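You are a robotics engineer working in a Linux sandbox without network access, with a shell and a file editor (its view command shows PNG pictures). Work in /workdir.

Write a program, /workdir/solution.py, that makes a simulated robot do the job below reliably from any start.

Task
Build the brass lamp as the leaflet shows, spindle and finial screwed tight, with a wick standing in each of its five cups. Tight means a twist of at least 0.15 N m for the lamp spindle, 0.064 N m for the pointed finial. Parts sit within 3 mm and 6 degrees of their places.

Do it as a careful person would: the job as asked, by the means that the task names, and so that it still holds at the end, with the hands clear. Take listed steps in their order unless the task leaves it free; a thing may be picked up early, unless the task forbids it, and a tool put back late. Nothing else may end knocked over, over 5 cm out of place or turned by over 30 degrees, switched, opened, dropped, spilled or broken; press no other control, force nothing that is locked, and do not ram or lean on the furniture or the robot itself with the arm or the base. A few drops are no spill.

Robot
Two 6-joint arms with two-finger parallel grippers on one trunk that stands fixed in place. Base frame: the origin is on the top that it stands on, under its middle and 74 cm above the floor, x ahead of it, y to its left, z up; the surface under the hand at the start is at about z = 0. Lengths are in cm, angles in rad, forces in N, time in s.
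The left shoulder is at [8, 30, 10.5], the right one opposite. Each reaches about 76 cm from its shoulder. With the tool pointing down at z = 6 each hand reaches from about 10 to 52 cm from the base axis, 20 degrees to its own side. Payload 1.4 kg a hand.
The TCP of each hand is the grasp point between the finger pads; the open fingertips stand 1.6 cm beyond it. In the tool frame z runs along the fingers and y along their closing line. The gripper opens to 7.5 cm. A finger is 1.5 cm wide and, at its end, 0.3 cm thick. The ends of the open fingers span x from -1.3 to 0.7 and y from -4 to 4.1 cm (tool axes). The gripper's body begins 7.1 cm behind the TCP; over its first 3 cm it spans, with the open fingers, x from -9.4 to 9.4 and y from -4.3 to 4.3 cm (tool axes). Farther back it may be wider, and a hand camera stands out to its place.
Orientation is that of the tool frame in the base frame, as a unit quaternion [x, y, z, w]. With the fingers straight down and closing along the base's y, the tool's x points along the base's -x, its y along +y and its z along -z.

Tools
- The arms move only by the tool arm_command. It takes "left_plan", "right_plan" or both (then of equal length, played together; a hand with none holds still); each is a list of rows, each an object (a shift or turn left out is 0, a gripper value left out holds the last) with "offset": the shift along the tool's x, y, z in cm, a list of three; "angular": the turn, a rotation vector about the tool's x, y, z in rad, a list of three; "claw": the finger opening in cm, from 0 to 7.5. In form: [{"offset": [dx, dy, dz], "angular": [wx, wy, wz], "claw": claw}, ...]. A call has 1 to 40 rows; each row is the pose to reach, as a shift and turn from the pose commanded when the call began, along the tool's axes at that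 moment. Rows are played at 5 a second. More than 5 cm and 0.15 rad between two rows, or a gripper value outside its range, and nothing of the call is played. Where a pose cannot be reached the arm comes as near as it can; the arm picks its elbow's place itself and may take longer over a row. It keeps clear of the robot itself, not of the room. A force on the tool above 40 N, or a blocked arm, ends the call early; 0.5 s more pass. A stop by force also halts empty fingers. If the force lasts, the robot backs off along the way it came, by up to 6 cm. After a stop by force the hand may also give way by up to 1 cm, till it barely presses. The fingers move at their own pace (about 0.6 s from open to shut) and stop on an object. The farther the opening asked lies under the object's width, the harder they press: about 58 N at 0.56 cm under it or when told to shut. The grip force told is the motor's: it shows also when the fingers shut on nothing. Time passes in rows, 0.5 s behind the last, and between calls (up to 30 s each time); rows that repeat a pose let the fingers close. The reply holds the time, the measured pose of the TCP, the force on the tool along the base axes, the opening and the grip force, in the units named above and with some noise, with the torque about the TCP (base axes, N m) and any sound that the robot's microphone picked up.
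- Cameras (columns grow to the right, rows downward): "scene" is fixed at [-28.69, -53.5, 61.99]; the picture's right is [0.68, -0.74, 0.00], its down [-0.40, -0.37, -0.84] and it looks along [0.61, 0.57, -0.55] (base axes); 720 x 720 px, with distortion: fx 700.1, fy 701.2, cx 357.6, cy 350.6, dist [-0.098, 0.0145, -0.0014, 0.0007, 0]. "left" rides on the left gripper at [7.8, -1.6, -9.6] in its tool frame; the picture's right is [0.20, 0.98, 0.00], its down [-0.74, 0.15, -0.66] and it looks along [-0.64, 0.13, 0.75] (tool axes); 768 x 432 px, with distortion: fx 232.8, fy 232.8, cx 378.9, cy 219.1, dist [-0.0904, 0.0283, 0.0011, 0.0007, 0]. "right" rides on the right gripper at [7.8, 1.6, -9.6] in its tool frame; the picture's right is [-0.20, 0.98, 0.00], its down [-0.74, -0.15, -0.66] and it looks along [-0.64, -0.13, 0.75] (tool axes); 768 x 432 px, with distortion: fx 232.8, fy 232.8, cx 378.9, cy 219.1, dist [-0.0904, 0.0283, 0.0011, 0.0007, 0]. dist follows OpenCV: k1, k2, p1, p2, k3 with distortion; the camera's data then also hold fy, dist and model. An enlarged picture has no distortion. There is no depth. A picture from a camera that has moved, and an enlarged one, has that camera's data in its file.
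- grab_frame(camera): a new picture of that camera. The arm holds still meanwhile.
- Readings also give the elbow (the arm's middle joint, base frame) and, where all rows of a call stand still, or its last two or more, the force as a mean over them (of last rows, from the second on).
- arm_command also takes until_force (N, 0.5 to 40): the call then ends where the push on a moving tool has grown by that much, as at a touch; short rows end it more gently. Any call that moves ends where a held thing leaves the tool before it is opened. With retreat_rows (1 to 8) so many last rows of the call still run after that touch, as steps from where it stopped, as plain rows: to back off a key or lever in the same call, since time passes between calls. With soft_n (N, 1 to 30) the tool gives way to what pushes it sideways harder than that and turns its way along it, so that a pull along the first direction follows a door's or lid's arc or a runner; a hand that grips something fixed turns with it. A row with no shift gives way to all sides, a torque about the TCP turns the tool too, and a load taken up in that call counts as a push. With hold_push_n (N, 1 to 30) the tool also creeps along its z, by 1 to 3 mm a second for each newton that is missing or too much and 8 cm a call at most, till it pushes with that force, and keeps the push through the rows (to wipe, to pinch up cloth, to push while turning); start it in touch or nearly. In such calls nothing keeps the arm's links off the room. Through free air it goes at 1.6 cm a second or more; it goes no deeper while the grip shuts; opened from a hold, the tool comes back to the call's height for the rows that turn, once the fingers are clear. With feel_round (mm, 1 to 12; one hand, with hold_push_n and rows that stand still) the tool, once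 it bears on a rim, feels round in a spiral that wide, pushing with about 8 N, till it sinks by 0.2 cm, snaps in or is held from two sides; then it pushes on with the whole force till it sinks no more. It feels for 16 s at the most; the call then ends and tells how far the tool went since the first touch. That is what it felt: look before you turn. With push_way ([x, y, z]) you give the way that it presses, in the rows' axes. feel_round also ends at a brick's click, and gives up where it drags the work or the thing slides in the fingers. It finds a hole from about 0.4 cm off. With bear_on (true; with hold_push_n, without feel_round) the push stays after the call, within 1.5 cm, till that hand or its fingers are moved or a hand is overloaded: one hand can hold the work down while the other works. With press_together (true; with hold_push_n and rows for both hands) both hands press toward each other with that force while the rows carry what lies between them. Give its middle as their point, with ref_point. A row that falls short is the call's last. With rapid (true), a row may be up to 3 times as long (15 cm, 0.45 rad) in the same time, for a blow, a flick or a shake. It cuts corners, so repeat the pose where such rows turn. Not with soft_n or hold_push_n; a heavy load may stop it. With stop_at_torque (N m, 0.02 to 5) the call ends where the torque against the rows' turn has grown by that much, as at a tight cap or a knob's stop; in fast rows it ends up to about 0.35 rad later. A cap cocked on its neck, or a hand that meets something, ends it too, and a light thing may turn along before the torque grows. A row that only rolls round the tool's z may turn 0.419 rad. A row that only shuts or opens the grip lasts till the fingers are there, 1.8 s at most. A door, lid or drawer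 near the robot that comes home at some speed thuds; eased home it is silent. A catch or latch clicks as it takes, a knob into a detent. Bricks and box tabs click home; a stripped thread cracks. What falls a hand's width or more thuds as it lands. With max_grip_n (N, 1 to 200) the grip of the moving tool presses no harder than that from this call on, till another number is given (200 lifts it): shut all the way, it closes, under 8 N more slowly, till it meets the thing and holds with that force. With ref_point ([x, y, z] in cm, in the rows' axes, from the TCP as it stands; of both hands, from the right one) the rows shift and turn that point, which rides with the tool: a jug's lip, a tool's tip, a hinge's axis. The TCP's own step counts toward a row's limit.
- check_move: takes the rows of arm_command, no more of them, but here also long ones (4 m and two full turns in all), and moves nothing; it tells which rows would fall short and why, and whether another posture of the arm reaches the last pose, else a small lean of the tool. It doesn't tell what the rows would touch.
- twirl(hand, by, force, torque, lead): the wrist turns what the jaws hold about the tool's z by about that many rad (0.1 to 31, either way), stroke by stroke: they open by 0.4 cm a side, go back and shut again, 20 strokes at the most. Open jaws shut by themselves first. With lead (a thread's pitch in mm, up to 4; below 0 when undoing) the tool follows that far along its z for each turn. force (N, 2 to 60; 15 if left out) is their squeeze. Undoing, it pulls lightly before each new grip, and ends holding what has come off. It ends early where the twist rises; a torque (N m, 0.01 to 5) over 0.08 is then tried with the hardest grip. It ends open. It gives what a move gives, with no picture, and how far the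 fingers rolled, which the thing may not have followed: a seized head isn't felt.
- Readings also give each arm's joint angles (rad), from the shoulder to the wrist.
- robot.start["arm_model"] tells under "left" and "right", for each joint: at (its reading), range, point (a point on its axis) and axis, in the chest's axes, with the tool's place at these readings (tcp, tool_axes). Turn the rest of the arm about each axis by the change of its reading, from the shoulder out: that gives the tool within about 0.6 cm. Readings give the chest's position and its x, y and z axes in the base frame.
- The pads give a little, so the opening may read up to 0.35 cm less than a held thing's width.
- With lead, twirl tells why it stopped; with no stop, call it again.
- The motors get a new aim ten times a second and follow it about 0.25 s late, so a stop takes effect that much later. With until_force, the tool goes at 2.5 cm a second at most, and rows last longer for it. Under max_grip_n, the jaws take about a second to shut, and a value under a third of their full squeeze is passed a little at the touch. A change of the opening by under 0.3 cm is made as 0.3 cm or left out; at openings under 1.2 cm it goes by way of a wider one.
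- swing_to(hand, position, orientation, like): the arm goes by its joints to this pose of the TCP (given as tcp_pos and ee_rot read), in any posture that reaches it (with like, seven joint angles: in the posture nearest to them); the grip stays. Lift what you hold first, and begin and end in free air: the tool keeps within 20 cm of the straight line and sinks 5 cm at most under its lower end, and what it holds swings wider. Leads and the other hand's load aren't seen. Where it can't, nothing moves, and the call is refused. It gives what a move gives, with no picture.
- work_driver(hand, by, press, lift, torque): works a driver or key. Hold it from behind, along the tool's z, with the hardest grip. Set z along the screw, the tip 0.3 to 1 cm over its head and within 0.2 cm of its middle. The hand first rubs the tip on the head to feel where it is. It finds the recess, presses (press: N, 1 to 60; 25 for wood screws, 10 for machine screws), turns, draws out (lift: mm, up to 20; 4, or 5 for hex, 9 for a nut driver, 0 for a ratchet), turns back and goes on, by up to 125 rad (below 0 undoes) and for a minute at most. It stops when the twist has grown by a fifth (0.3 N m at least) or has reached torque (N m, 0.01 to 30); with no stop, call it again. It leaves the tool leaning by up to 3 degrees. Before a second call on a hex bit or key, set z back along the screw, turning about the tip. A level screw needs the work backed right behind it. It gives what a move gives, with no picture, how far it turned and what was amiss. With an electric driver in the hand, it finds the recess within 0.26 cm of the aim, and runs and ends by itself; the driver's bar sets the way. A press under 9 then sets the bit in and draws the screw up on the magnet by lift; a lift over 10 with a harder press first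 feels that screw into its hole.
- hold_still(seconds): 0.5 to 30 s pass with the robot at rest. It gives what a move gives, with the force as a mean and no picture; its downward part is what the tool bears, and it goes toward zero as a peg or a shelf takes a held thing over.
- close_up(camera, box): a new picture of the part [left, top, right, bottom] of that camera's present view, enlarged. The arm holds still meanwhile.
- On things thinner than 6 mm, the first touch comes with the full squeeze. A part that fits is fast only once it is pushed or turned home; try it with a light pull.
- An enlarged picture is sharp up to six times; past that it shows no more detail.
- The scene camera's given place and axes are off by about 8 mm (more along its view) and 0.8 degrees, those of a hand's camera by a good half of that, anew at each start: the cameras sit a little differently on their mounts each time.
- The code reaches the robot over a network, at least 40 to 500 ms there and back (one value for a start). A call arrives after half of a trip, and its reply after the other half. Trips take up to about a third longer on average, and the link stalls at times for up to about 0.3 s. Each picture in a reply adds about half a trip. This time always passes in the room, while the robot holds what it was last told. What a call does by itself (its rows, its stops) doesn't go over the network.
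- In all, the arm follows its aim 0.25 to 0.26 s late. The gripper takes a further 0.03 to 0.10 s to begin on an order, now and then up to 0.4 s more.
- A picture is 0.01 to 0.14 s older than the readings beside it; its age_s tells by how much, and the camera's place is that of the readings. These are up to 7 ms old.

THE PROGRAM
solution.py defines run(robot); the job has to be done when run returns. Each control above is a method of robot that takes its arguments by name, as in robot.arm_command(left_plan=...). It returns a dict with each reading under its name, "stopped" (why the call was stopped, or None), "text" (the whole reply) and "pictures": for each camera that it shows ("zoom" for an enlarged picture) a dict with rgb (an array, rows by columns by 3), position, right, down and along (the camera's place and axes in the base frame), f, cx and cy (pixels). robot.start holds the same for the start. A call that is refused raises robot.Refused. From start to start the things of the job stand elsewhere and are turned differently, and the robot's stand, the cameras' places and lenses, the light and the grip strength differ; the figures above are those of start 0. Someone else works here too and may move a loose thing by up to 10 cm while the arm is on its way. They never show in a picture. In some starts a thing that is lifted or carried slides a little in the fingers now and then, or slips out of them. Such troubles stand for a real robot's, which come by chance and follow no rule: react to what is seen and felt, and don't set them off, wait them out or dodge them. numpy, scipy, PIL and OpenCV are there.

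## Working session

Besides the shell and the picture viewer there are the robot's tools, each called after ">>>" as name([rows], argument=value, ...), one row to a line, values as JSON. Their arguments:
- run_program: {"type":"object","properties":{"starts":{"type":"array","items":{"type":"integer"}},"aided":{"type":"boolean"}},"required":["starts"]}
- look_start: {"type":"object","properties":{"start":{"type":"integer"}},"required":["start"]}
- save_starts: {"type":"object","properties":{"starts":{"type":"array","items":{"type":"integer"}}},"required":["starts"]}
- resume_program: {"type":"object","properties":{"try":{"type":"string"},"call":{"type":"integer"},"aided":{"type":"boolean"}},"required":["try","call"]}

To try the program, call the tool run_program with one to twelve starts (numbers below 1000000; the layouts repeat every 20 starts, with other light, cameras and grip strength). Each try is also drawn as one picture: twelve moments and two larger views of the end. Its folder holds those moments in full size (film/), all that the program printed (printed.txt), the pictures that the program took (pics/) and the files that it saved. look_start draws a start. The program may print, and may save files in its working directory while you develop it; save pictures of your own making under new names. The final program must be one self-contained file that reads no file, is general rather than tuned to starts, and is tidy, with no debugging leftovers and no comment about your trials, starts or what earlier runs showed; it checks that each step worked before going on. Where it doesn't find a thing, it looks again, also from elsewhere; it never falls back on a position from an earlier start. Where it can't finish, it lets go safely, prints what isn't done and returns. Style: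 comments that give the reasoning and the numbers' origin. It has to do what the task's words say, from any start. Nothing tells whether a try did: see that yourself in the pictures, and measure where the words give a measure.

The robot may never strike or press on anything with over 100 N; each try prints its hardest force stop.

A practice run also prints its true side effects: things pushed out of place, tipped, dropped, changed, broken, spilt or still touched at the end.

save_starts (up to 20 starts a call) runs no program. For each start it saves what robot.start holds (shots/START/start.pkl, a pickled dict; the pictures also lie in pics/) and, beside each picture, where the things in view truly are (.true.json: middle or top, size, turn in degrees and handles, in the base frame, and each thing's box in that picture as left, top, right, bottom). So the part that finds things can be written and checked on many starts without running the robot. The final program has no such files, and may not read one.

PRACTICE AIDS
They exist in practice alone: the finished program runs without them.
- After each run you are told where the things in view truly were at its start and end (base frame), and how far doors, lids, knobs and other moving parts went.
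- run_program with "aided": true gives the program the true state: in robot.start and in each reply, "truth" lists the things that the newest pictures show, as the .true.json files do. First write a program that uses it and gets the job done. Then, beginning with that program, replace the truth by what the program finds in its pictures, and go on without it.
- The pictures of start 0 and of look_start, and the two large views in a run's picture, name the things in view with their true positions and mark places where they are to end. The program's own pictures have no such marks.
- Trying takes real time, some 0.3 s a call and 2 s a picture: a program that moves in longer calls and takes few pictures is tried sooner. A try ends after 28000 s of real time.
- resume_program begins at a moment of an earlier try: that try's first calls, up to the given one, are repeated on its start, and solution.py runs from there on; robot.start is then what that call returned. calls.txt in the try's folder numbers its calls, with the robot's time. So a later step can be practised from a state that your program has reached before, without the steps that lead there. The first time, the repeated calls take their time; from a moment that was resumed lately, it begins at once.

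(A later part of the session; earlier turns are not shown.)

```bash
cd /workdir; ls; ls dev src; wc -l src/*; cat dev/mk.sh; cat dev/logger.py
```

```text
dev
pics
runs
shots
solution.py
src
start0
dev:
aid.py
ba.py
cases.py
e1.py
e10.py
e2.py
e20.py
e3.py
e4.py
e5.py
e6.py
e7.py
e8.py
e9.py
ent.py
env.py
err3.py
fake.py
fitk.py
fr.py
fr2.py
jt.py
kin0.py
lg.py
lib0.py
load.py
logger.py
mk.sh
mont.py
off.py
rec.py
replay.py
res.py
sfm.py
state.py
sub.py
t1.py
t10.py
t11.py
t12.py
t13.py
t14.py
t2.py
t20.py
t21.py
t22.py
t23.py
t24.py
t25.py
t26.py
t27.py
t28.py
t29.py
t3.py
t4.py
t5.py
t6.py
t7.py
t8.py
t9.py
tr.py
true5.pkl

src:
00_head.py
10_vision.py
15_parts.py
20_arm.py
25_room.py
30_motion.py
40_bench.py
50_survey.py
60_work.py
65_lamp.py
70_job.py
    11 src/00_head.py
   310 src/10_vision.py
   116 src/15_parts.py
   135 src/20_arm.py
   157 src/25_room.py
   196 src/30_motion.py
   138 src/40_bench.py
   385 src/50_survey.py
   253 src/60_work.py
   149 src/65_lamp.py
   406 src/70_job.py
  2256 total
#!/bin/bash
cd /workdir; cat src/*.py "$@" dev/logger.py > solution.py; python3 -c "import ast;ast.parse(open('solution.py').read())"
import pickle as _pk, time as _time, traceback as _tb
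np.set_printoptions(precision=2,suppress=True,linewidth=250)
LOG=[]; NOTES=[]; _T0=_time.time()
_call=Body.call
def _now():
    for l in LOG[::-1]:
        if 'time' in l[2]: return l[2]['time']
    return 0
STATES={}
def _state(j):
    th=lambda t:t and (t.shape.name,t.pose.copy())
    return dict(arms={a.side:dict(errors=a.errors,meant=a.meant,aim=a.aim,bias=a.bias,watching=a.watching,held=th(a.held)) for a in(j.left,j.right)},
        foot=j.foot,leaflet=j.leaflet,trays=[t.pose for t in j.trays],loose=[th(t) for t in j.loose],built=[th(t) for t in j.built],worker=j.worker and j.worker.side)
#end state
def _resume(robot,start,s):
    class P:
        Refused=robot.Refused
        def __getattr__(self,n): return getattr(robot,n)
    p=P(); p.start=start
    for c,q in start['pictures'].items(): q['rgb']=np.zeros((432,768,3),np.uint8)
    j=Job(p); K={k.name:k for k in ALL_PARTS}; th=lambda t:t and Thing(K[t[0]],t[1])
    for a in(j.left,j.right):
        a.__dict__.update(s['arms'][a.side]); a.held=th(a.held)
    j.foot,j.leaflet=s['foot'],s['leaflet']; j.trays=[Thing(TRAY,T) for T in s['trays']]; j.loose=[th(t) for t in s['loose']]; j.built=[th(t) for t in s['built']]
    j.worker=s['worker'] and getattr(j,s['worker'])
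    j.call('hold_still',seconds=0.5)
    return j
def _logged(self,name,**k):
    STATES[len(LOG)]=_state(self)
    r=_call(self,name,**k)
    LOG.append((name,k,{a:b for a,b in r.items() if a!='pictures'},{c:{a:b for a,b in p.items() if a!='rgb'} for c,p in r.get('pictures',{}).items()}))
    if r['stopped'] and 'torque' not in r['stopped']: _note(self,'STOP',name,r['stopped'][:90])
    for line in r['text'].split('\n'):
        if 'heard' in line: _note(self,'HEARD',line)
    return r
Body.call=_logged
def _note(self,*w):
    s='%d %.0fs '%(len(LOG),_now())+' '.join('%.2f'%x if isinstance(x,(float,np.floating)) else str(x) for x in w); NOTES.append(s)
    with open('notes.txt','a') as f: f.write(s+'\n')
    if w[0].isupper() and w[0]!='SURVEYED': print(s[:150])
Body.note=_note
def _drawn(self,sights,poses):
    ims={}
    for (v,s),C in zip(sights,poses):
        im=ims.setdefault(id(v),v.smooth[:,:,::-1].astype(np.uint8).copy())
        p,n=outline(s,C,v,120)
        if len(p):
            for u in v.pixels(flatten(apply(C,p))): cv2.circle(im,tuple((u*16).astype(int).tolist()),12,(0,255,0),-1,cv2.LINE_AA,4)
    cv2.imwrite('fit_%04d.jpg'%len(LOG),np.hstack([i[::-1,::-1] for i in ims.values()]))
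Body.drawn=_drawn
def _shown(self,views,things):
    ims=[]
    if len(views)<2: return
    for v in views:
        im=v.smooth[:,:,::-1].astype(np.uint8).copy()
        for t in things:
            C=inverse(v.pose)@t.pose; p,n=outline(t.shape,C,v,80)
            if len(p):
                for u in v.pixels(flatten(apply(C,p))): cv2.circle(im,tuple((u*16).astype(int).tolist()),12,(0,255,0),-1,cv2.LINE_AA,4)
        ims.append(im[::-1,::-1])
    ims=ims[:len(ims)//2*2]
    cv2.imwrite('round_%04d.jpg'%len(LOG),np.vstack([np.hstack(ims[::2]),np.hstack(ims[1::2])]))
Body.shown=_shown
_run=run
def run(robot):
    try: _run(robot)
    except Exception: print(_tb.format_exc()[-700:])
    finally:
        print('calls',len(LOG),'sim %.0f real %.0f cpu %.0f'%(_now(),_time.time()-_T0,_time.process_time()))
        _pk.dump(LOG,open('log.pkl','wb')); _pk.dump(STATES,open('states.pkl','wb'))
        _pk.dump({k:(v if k!='pictures' else {c:{a:b for a,b in p.items() if a!='rgb'} for c,p in v.items()}) for k,v in robot.start.items()},open('start.pkl','wb'))
```

```bash
cd /workdir; cat src/00_head.py src/10_vision.py src/15_parts.py
```

```text
import copy
import functools
import itertools

import cv2
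import numpy as np
from scipy.optimize import linear_sum_assignment
from scipy.spatial import ConvexHull
from scipy.spatial.distance import cdist
from scipy.spatial.transform import Rotation

# --------------------------------------------------------------------------- small geometry
UP = np.array([0.0, 0.0, 1.0])


def rot(vector):
    return cv2.Rodrigues(np.asarray(vector, float))[0]


def rotvec(matrix):
    return Rotation.from_matrix(matrix).as_rotvec()


def norm(v):
    return float(np.linalg.norm(v))


def frame(p=(0, 0, 0), R=None):
    T = np.eye(4)
    T[:3, 3] = p
    if R is not None:
        T[:3, :3] = R
    return T


def inverse(T):
    return frame(-T[:3, :3].T @ T[:3, 3], T[:3, :3].T)


def apply(T, points):
    return np.asarray(points, float) @ T[:3, :3].T + T[:3, 3]


def nudge(x):
    """The frame of a small shift x[:3] and turn x[3:]."""
    return frame(x[:3], rot(x[3:6]))


def shifted(T, shift):
    return frame(T[:3, 3] + shift, T[:3, :3])


def turned(T, vector, about):
    """T turned by a rotation vector of the base frame about a point."""
    R = rot(vector)
    return frame(about + R @ (T[:3, 3] - about), R @ T[:3, :3])


def lean(T):
    """Degrees between a frame's z and the vertical."""
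    return float(np.degrees(np.arccos(np.clip(T[2, 2], -1, 1))))


# --------------------------------------------------------------------------- shapes and pictures
class Shape:
    """A union of convex solids, with the weights of log(R, G, B) that make it stand out from its
    surroundings (None for a mirror-like thing, whose edges may have either sign)."""

    def __init__(self, solids, tint):
        self.solids = [np.asarray(s, float) for s in solids]
        self.tint = None if tint is None else np.array(tint, np.float32)
        self.points = np.vstack(self.solids)
        self.radius = float(np.hypot(self.points[:, 0], self.points[:, 1]).max())
        self.height = float(self.points[:, 2].max())
        self.middle = (self.points.min(0) + self.points.max(0)) / 2
        self.bound = float(np.linalg.norm(self.points - self.middle, axis=1).max())
        self.faces = None

    def hides(self, eye, points, grow=0.07):
        """Which of the points (own frame) lie behind or in the shape, grown a little, as seen from eye."""
        ways = points - eye
        nearest = np.clip(ways @ (self.middle - eye) / (ways ** 2).sum(1), 0, 1)
        near = np.linalg.norm(eye + nearest[:, None] * ways - self.middle, axis=1) < self.bound + grow
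        hidden = np.zeros(len(points), bool)
        if near.any():
            if self.faces is None:
                self.faces = [np.unique(ConvexHull(s).equations.round(4), axis=0) for s in self.solids]
            for faces in self.faces:
                rate = ways[near] @ faces[:, :3].T + 1e-12
                crossing = (grow - faces[:, 3] - faces[:, :3] @ eye) / rate
                enters, leaves = np.where(rate < 0, crossing, 0).max(1), np.where(rate > 0, crossing, 1).min(1)
                hidden[near] |= np.maximum(enters, 0) < np.minimum(leaves, 1)
        return hidden


def lathe(profile, sides=48, at=(0.0, 0.0)):
    """The convex solids of a turned part from its (radius, height) profile, bottom to top."""
    a = np.arange(sides) * 2 * np.pi / sides
    rings = [np.c_[at[0] + r * np.cos(a), at[1] + r * np.sin(a), np.full(sides, z)] for r, z in profile]
    solids, first = [], 0
    for i in range(1, len(profile)):
        if i + 1 < len(profile):
            u, v = np.subtract(profile[i], profile[i - 1]), np.subtract(profile[i + 1], profile[i])
            if u[0] * v[1] - u[1] * v[0] >= 0:  # still convex here
                continue
        if profile[i][1] > profile[first][1]:
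            solids.append(np.vstack(rings[first:i + 1]))
        first = i
    return solids


class View:
    """A picture with its lens and the pose of its camera."""

    def __init__(self, picture, pose):
        self.smooth = cv2.GaussianBlur(np.ascontiguousarray(picture["rgb"][:, :, :3], np.float32), (0, 0), 0.7)
        self.size = np.array(self.smooth.shape[1::-1])
        self.f = np.array([picture["f"], picture.get("fy", picture["f"])], float)
        self.c = np.array([picture["cx"], picture["cy"]], float) - 0.5  # a pixel's middle lies at its index + 0.5
        self.dist = np.array(picture.get("dist", np.zeros(5)), float)
        self.pose = pose
        self.blinds = []  # (shape, its pose in the camera's frame) of what may hide other things
        self.plain = 0.0  # the weight of edges that lack a thing's tint

    def trusting(self):
        """The view for things whose places are known well enough to trust any edge there: at a grazing
        angle brass mirrors without any tint."""
        view = copy.copy(self)
        view.plain = 0.3
        return view

    def contrast(self, drop, tint):
        """The strength of an edge across which log(R, G, B) drops by so much, from inside to outside."""
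        size = np.linalg.norm(drop, axis=-1)
        return 0.7 * size if tint is None else np.maximum(drop @ tint, 0) + self.plain * size

    def pixels(self, xy):
        k1, k2, p1, p2, k3 = self.dist
        x, y = xy[..., 0], xy[..., 1]
        r2 = x * x + y * y
        k = 1 + r2 * (k1 + r2 * (k2 + r2 * k3))
        return np.stack([x * k + 2 * p1 * x * y + p2 * (r2 + 2 * x * x),
                         y * k + p1 * (r2 + 2 * y * y) + 2 * p2 * x * y], -1) * self.f + self.c

    def rays(self, uv):
        K = np.array([[self.f[0], 0, self.c[0]], [0, self.f[1], self.c[1]], [0, 0, 1]])
        xy = cv2.undistortPointsIter(np.asarray(uv, float).reshape(-1, 1, 2), K, self.dist, None, None, (3, 30, 1e-9))
        return np.c_[xy[:, 0], np.ones(len(xy))] @ self.pose[:3, :3].T

    def project(self, points):
        return self.pixels(flatten(apply(inverse(self.pose), points)))

    def holds(self, uv, margin=2):
        return ((uv > margin) & (uv < self.size - 1 - margin)).all(-1)

    def shows(self, seen, blinds, grow=0.07):
        """Which points, given in the camera's frame, are in the picture and not hidden."""
        xy = flatten(seen)
        keep = (seen[:, 2] > 1) & (np.abs(xy) < 2.2).all(1) & self.holds(self.pixels(xy), 3)
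        for blind, pose in blinds:
            if keep.any():
                back = inverse(pose)
                keep[keep] = ~blind.hides(back[:3, 3], apply(back, seen[keep]), grow)
        return keep


def flatten(points):
    return points[..., :2] / np.maximum(points[..., 2:], 0.5)


def hull(xy):
    """Indices of a convex hull's corners, and its sides' outward normals and offsets."""
    index = cv2.convexHull((xy * 1000).astype(np.float32), returnPoints=False)[:, 0]
    side = np.roll(xy[index], -1, 0) - xy[index]
    normal = np.c_[side[:, 1], -side[:, 0]] / np.maximum(np.linalg.norm(side, axis=1), 1e-12)[:, None]
    return index, normal, (normal * xy[index]).sum(1)


def outline(shape, in_camera, view, count=160, blinds=()):
    """Evenly spread points of a shape's outline (its own frame) that the view shows, with their
    outward normals in the picture."""
    flats = [flatten(apply(in_camera, s)) for s in shape.solids]
    hulls = [hull(xy) for xy in flats]
    whole = np.vstack(flats)
    step = max(np.ptp(np.clip(whole, -2, 2), axis=0).sum() * 2 / count, 1.5 / view.f[0])
    points, normals = [], []
    for i, (index, normal, _) in enumerate(hulls):
        ends = shape.solids[i][np.r_[index, index[0]]]
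        depth = np.maximum(apply(in_camera, ends)[:, 2], 0.5)
        run = np.r_[0, np.cumsum(np.linalg.norm(np.diff(flats[i][np.r_[index, index[0]]], axis=0), axis=1))]
        s = np.arange(step / 2, run[-1], step)
        k = np.searchsorted(run, s) - 1
        w = (s - run[k]) / (run[k + 1] - run[k])
        w = w * depth[k] / (w * depth[k] + (1 - w) * depth[k + 1])
        p, n = ends[k] + w[:, None] * (ends[k + 1] - ends[k]), normal[k]
        outside = flatten(apply(in_camera, p)) + n * 1.5 / view.f[0]
        keep = np.ones(len(p), bool)
        for j, (_, a, b) in enumerate(hulls):
            if j != i:
                keep &= (outside @ a.T - b).max(1) > 0
        points.append(p[keep])
        normals.append(n[keep])
    points, normals = np.vstack(points), np.vstack(normals)
    others = [(blind, pose) for blind, pose in view.blinds + list(blinds)
              if blind is not shape or norm(pose[:3, 3] - in_camera[:3, 3]) > 2.5]
    # No edge is to be found before a thing of the same colour either, so those rays are drawn out.
    alike = [(blind, pose) for blind, pose in others if shape.tint is not None and np.array_equal(blind.tint, shape.tint)]
    seen = apply(in_camera, points)
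    keep = view.shows(seen, [pair for pair in others if not any(pair is same for same in alike)])
    keep[keep] = view.shows(3 * seen[keep], alike)
    return points[keep], normals[keep]


def edge_strength(view, tint, xy, normals, reach):
    """Across each outline point, one pixel apart out to reach: colours and strength of edge."""
    steps = np.arange(-reach - 3, reach + 4) / view.f[0]
    along = np.c_[-normals[:, 1], normals[:, 0]] / view.f[0]
    colours = 0
    for side in (-1, 0, 1):
        uv = view.pixels((xy + side * along)[:, None] + normals[:, None] * steps[:, None]).astype(np.float32)
        colours = colours + cv2.remap(view.smooth, uv[..., 0], uv[..., 1], cv2.INTER_LINEAR, borderMode=cv2.BORDER_REPLICATE) / 3
    logs = np.log(colours + 12)  # the 12 keeps the grain of dark places down
    drop = (logs[:, 1:-5] + logs[:, 2:-4] - logs[:, 4:-2] - logs[:, 5:-1]) / 2
    return colours, view.contrast(drop, tint)


def find_edges(view, tint, xy, normals, reach):
    """How far out along each normal (pixels) the edge lies, and how clear it is (0 to 1)."""
    colours, strength = edge_strength(view, tint, xy, normals, reach)
    offsets = np.arange(-reach, reach + 1)
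    rows = np.arange(len(xy))[:, None]
    peak = np.argmax(np.sqrt(strength) * (1 - 0.5 * (offsets / reach) ** 2), 1)
    # The edge lies where the colour is half way from inside to outside; logs would bias it.
    near = colours[rows, peak[:, None] + np.arange(7)]
    change = near[:, 6] - near[:, 0]
    rise = np.maximum((np.diff(near, axis=1) * change[:, None]).sum(2), 0) ** 2 + 1e-9
    offset = offsets[peak] + (rise * (np.arange(6) - 2.5)).sum(1) / rise.sum(1)
    return offset, np.clip((strength[rows[:, 0], peak] - 0.04) / 0.12, 0, 1)


def best_shift(view, shape, in_camera, reach, blinds=()):
    """The turn of the line of sight, up to reach (rad), that lays the outline best on the
    picture's edges. Gives the moved pose and the mean strength of those edges."""
    points, normals = outline(shape, in_camera, view, 120, blinds)
    if len(points) < 8:
        return in_camera, 0.0
    xy = flatten(apply(in_camera, points))
    step = max(reach / 16, 1 / view.f[0])
    grid = np.arange(-reach, reach + step / 2, step)
    shifts = np.stack(np.meshgrid(grid, grid), -1).reshape(-1, 2)
    logs = np.log(cv2.GaussianBlur(view.smooth, (0, 0), 0.55 * step * view.f[0]) + 12)
    moved = xy + shifts[:, None]
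    inner, outer = (view.pixels(moved + side * step * normals).astype(np.float32) for side in (-1, 1))
    drop = (cv2.remap(logs, inner[..., 0], inner[..., 1], cv2.INTER_LINEAR, borderMode=cv2.BORDER_REPLICATE)
            - cv2.remap(logs, outer[..., 0], outer[..., 1], cv2.INTER_LINEAR, borderMode=cv2.BORDER_REPLICATE))
    score = np.tanh(view.contrast(drop, shape.tint) / 0.25).mean(1)
    best = int(np.argmax(score - 0.05 * (shifts ** 2).sum(1) / reach ** 2))
    middle = apply(in_camera, points).mean(0)
    return shifted(in_camera, np.r_[shifts[best], 0] * middle[2]), float(score[best])


class Fit:
    """Moves parameters x until the outlines of shapes lie on the edges in pictures.

    sights: (view, shape) pairs; poses(x): each shape's pose in its camera's frame; spread: how far
    each parameter is expected to lie from prior; reaches: the search width of each round, in pixels.
    Afterwards support tells for each sight which share of its outline has a clear edge close by."""

    def __init__(self, sights, poses, prior, spread, reaches=(12, 8, 5, 3, 3), x=None, blinds=None, count=160):
        prior, spread = np.array(prior, float), np.array(spread, float)
        x = prior.copy() if x is None else np.array(x, float)
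        for reach in reaches:
            now = np.array(poses(x))
            moved = np.array([poses(x + step) for step in np.eye(len(x)) * 1e-5])
            rates = (moved - now)[:, :, :3] / 1e-5
            rows, misses, weights, owners = [], [], [], []
            for k, (view, shape) in enumerate(sights):
                points, normals = outline(shape, now[k], view, count, blinds(x, k) if blinds else ())
                if not len(points):
                    continue
                seen = apply(now[k], points)
                xy = flatten(seen)
                miss, weight = find_edges(view, shape.tint, xy, normals, reach)
                slope = np.c_[normals, -(normals * xy).sum(1)] * view.f[0] / seen[:, 2:]
                rows.append(np.einsum("ni,pij,nj->np", slope, rates[:, k], np.c_[points, np.ones(len(points))], optimize=True))
                misses.append(miss)
                weights.append(weight)
                owners.append(np.full(len(miss), k))
            if not rows:
                rows, misses, weights, owners = [np.zeros((0, len(x)))], [np.zeros(0)], [np.zeros(0)], [np.zeros(0, int)]
            J, miss, weight, owner = np.vstack(rows), np.hstack(misses), np.hstack(weights), np.hstack(owners)
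            step = np.zeros(len(x))
            for width in (1.0, 0.6, 0.4, 0.3):
                scale = max(width * reach, 1.0)
                # Neighbouring points err together, so each counts as if it were good to 2 pixels only.
                w = weight / (1 + ((miss - J @ step) / scale) ** 2) ** 2 / max(2.0, scale) ** 2
                H = (J.T * w) @ J + np.diag(spread ** -2.0)
                step = np.linalg.solve(H, (J.T * w) @ miss + (prior - x) / spread ** 2)
            x = x + step
        left = miss - J @ step
        good = weight * (np.abs(left) < 2.0)
        self.x = x
        self.points = np.bincount(owner, minlength=len(sights))
        self.support = np.bincount(owner, good, len(sights)) / np.maximum(self.points, 1)
        self.share = float(good.sum() / max(len(good), 40))  # of all outlines; a few points prove nothing


def best_fit(fits, enough=0.85):
    """The best supported of several fits. A later one has to be clearly better than an earlier one."""
    best = None
    for fit in fits:
        if best is None or fit.share > best.share + 0.03:
            best = fit
        if best.share > enough:
            break
    return best


# In an enlarged picture a millimetre is about 10 pixels. The narrow search is the safer where
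# things are as expected, the wide one finds them from 4 mm off.
NARROW, WIDE = (20, 14, 10, 7, 5, 4), (40, 28, 18, 12, 8, 5, 4)
# --------------------------------------------------------------------------- the parts
# Profiles are (radius, height) in cm, measured from enlarged pictures of the parts.
BRASS = (0, 1, -1)  # brass takes the blue out of whatever it mirrors, even of the red tray
COTTON = (-0.7, 0.3, 0.7)  # less red than tray, wood or brass, even in the hand's shadow
RED = (0.6, -1.2, 0.6)
DARK = (-0.5, -0.5, -0.5)


class Kind(Shape):
    """A part of the lamp. It is gripped where it is width across, with the fingertips tip over its
    underside and squeeze N; the next part comes to rest rise over its underside."""

    def __init__(self, name, solids, width, tip, rise=None, squeeze=50.0, tint=BRASS):
        super().__init__(solids, tint)
        self.name, self.width, self.tip, self.squeeze = name, width, tip, squeeze
        self.rise = self.height if rise is None else rise
        radii, z = np.hypot(self.points[:, 0], self.points[:, 1]), self.points[:, 2]
        widest = z[radii > self.radius - 0.07]
        self.waist = float(np.clip(0.25 * widest.min() + 0.75 * widest.max(), 0.4, self.height - 0.4))  # gripped when fallen over
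        self.centre = UP * np.average(z, weights=radii ** 1.5)  # of mass, roughly
        self.same_both_ways = np.allclose(np.sort(z), np.sort(self.height - z))

    def resting(self, place, axes):
        """The pose, turned by axes, with its centre over a place and its lowest point at that height."""
        return frame(np.r_[(place - axes @ self.centre)[:2], place[2] - (self.points @ axes[2]).min()], axes)

    def leans(self):
        """The angles from upright at which it can lie still: its centre is lower there than within 9 degrees."""
        angles = np.radians(np.arange(-9, 190, 3))
        heights = [apply(self.resting(np.zeros(3), rot([0, a, 0])), self.centre)[2] for a in angles]
        return [angles[k] for k in range(3, len(angles) - 3) if heights[k] == min(heights[k - 3:k + 4])
                and (angles[k] < 1.6 or not self.same_both_ways)]


CUPS = 5.24 * np.c_[np.cos(np.arange(5) * 0.4 * np.pi), np.sin(np.arange(5) * 0.4 * np.pi)]
CUP_FLOOR, CUP_RIM = 0.65, 1.4
DRIP_DISH = Kind("drip dish", lathe([(1.05, 0), (3.5, 0.3), (4.97, 0.6), (4.98, 0.85)]) + lathe([(1.05, 0), (1.05, 1.6)]), 2.1, 0.7)
BELL = Kind("bell piece", lathe([(2.2, 0), (2.2, 0.4), (1.81, 1.26), (1.05, 1.87), (1.1, 1.87), (1.1, 2.2)]), 2.2, 1.68)
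VASE = Kind("vase piece", lathe([(1.05, 0), (1.6, 0.62), (1.63, 1.36), (0.72, 2.71), (1.09, 2.88), (1.09, 3.2)]), 3.25, 0.45)
BALL = Kind("fluted ball", lathe([(0.9, 0), (1.42, 0.4), (1.57, 0.8), (1.57, 1.2), (1.42, 1.6), (0.9, 2.0)]), 3.15, 0.35)
RING = Kind("wide ring", lathe([(1.0, 0), (2.49, 0.23), (2.49, 0.97), (1.0, 1.2)]), 5.0, 0.25)
LOTUS = Kind("lotus piece", lathe([(1.2, 0), (1.2, 0.3), (0.9, 0.58), (1.9, 1.48), (2.05, 2.2)]), 4.1, 1.25)
OIL_DISH = Kind("five-cup oil dish", lathe([(2.3, 0), (4.22, 0.79), (4.23, 1.0)]) + lathe([(1.05, 0), (1.05, 1.4)])
                + [s for cup in CUPS for s in lathe([(0.9, 0.4), (1.2, 0.82), (1.31, CUP_RIM)], 24, cup)], 2.1, 0.62)
SPINDLE = Kind("lamp spindle", lathe([(1.09, 0), (1.24, 0.29), (1.24, 1.74), (0.89, 3.4)]) + lathe([(0.27, 3.0), (0.27, 4.2), (0.2, 4.3)]), 2.5, 0.35, 3.4)
FINIAL = Kind("pointed finial", lathe([(0.9, 0), (1.24, 0.6), (1.24, 1.6), (0.1, 4.0)]), 2.5, 0.4)
# A wick is soft, and soft things dent from 7 N on.
WICK = Kind("ghee wick", lathe([(0.8, 0), (0.8, 1.15), (0.73, 1.3), (0.26, 1.76), (0.11, 3.0)], 24), 1.6, 0.6, squeeze=4.0, tint=COTTON)
STACK = [DRIP_DISH, BELL, VASE, BALL, RING, LOTUS, OIL_DISH]  # the leaflet's steps 2 to 8
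ALL_PARTS = STACK + [SPINDLE, FINIAL] + [WICK] * 5

FOOT = Shape(lathe([(5.6, 0), (5.6, 0.42), (5.1, 0.55), (5.0, 0.93), (3.86, 1.9), (1.9, 2.75), (1.1, 3.2)]), BRASS)
ROD_TOP = 18.4


@functools.cache
def rod(low):
    """The part of the rod that is bare. It mirrors the room, so it has no colour of its own."""
    return Shape(lathe([(0.4, min(low, ROD_TOP - 0.2)), (0.4, ROD_TOP - 0.1), (0.3, ROD_TOP)], 24), None)


TRAY_HALF, TRAY_FLOOR, TRAY_RIM = np.array([11.0, 13.5]), 0.4, 1.2


def tray_shape(corner=1.6):
    a = (np.arange(4)[:, None] + np.linspace(0, 1, 7)).ravel() * np.pi / 2
    middles = np.repeat([(1, 1), (-1, 1), (-1, -1), (1, -1)], 7, 0) * (TRAY_HALF - corner)
    return Shape([np.vstack([np.c_[middles + (corner - inset) * np.c_[np.cos(a), np.sin(a)], np.full(len(a), z)]
                             for inset, z in ((0.35, 0), (0, 0.9), (0.08, 1.1), (0.25, TRAY_RIM))])], RED)


TRAY = tray_shape()

# A finger's sections in tool axes: z, x of its two edges, y of its two faces beyond half the opening.
FINGER = np.array([(1.6, -0.35, 0.2, 0.03, 0.19), (1.49, -0.41, 0.7, 0.0, 0.28), (-1.18, -2.85, 0.7, 0.07, 0.77),
                   (-3.0, -4.6, 0.7, 0.21, 1.52), (-5.0, -7.65, 0.7, 0.29, 2.38), (-7.1, -9.4, 0.7, 0.3, 3.4)])
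FINGERTIP = np.array([(0.7, 0.0, 1.5), (0.2, 0.0, 1.6), (-0.4, 0.0, 1.55)])  # its corners
PAD = np.array([0.05, 0.0, 0.95])  # the point that is laid on a part's axis


def fingers(gap, grow=0.0):
    """The convex solids of both fingers."""
    sections = [np.array([[x0, inner, z], [x1, inner, z], [x1, outer, z], [x0, min(outer, inner + 0.5), z]])
                for z, x0, x1, inner, outer in FINGER]
    solids = [np.vstack(pair) + [0, gap / 2, 0] for pair in zip(sections, sections[1:])]
    solids = [s + grow * np.sign(s - s.mean(0)) for s in solids]
    return solids + [s * [1, -1, 1] for s in solids]


def gripper(gap, grow=0.0):
    """The fingers, and a box round the body behind them."""
    body = [[x, y, z] for x in (-9.4, 0.7) for y in (-gap / 2 - 3.6, gap / 2 + 3.6) for z in (-6.4, -10.0)]
    return Shape(fingers(gap, grow) + [body], DARK)


class Thing:
    """Something in the room; pose is that of the middle of its underside."""

    def __init__(self, shape, pose):
        self.shape, self.pose = shape, pose

    @property
    def place(self):
        return self.pose[:3, 3]

    @property
    def points(self):
        return apply(self.pose, self.shape.points)

    @property
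    def middle(self):
        return apply(self.pose, self.shape.middle)

    @property
    def upright(self):
        return lean(self.pose) < 12
```

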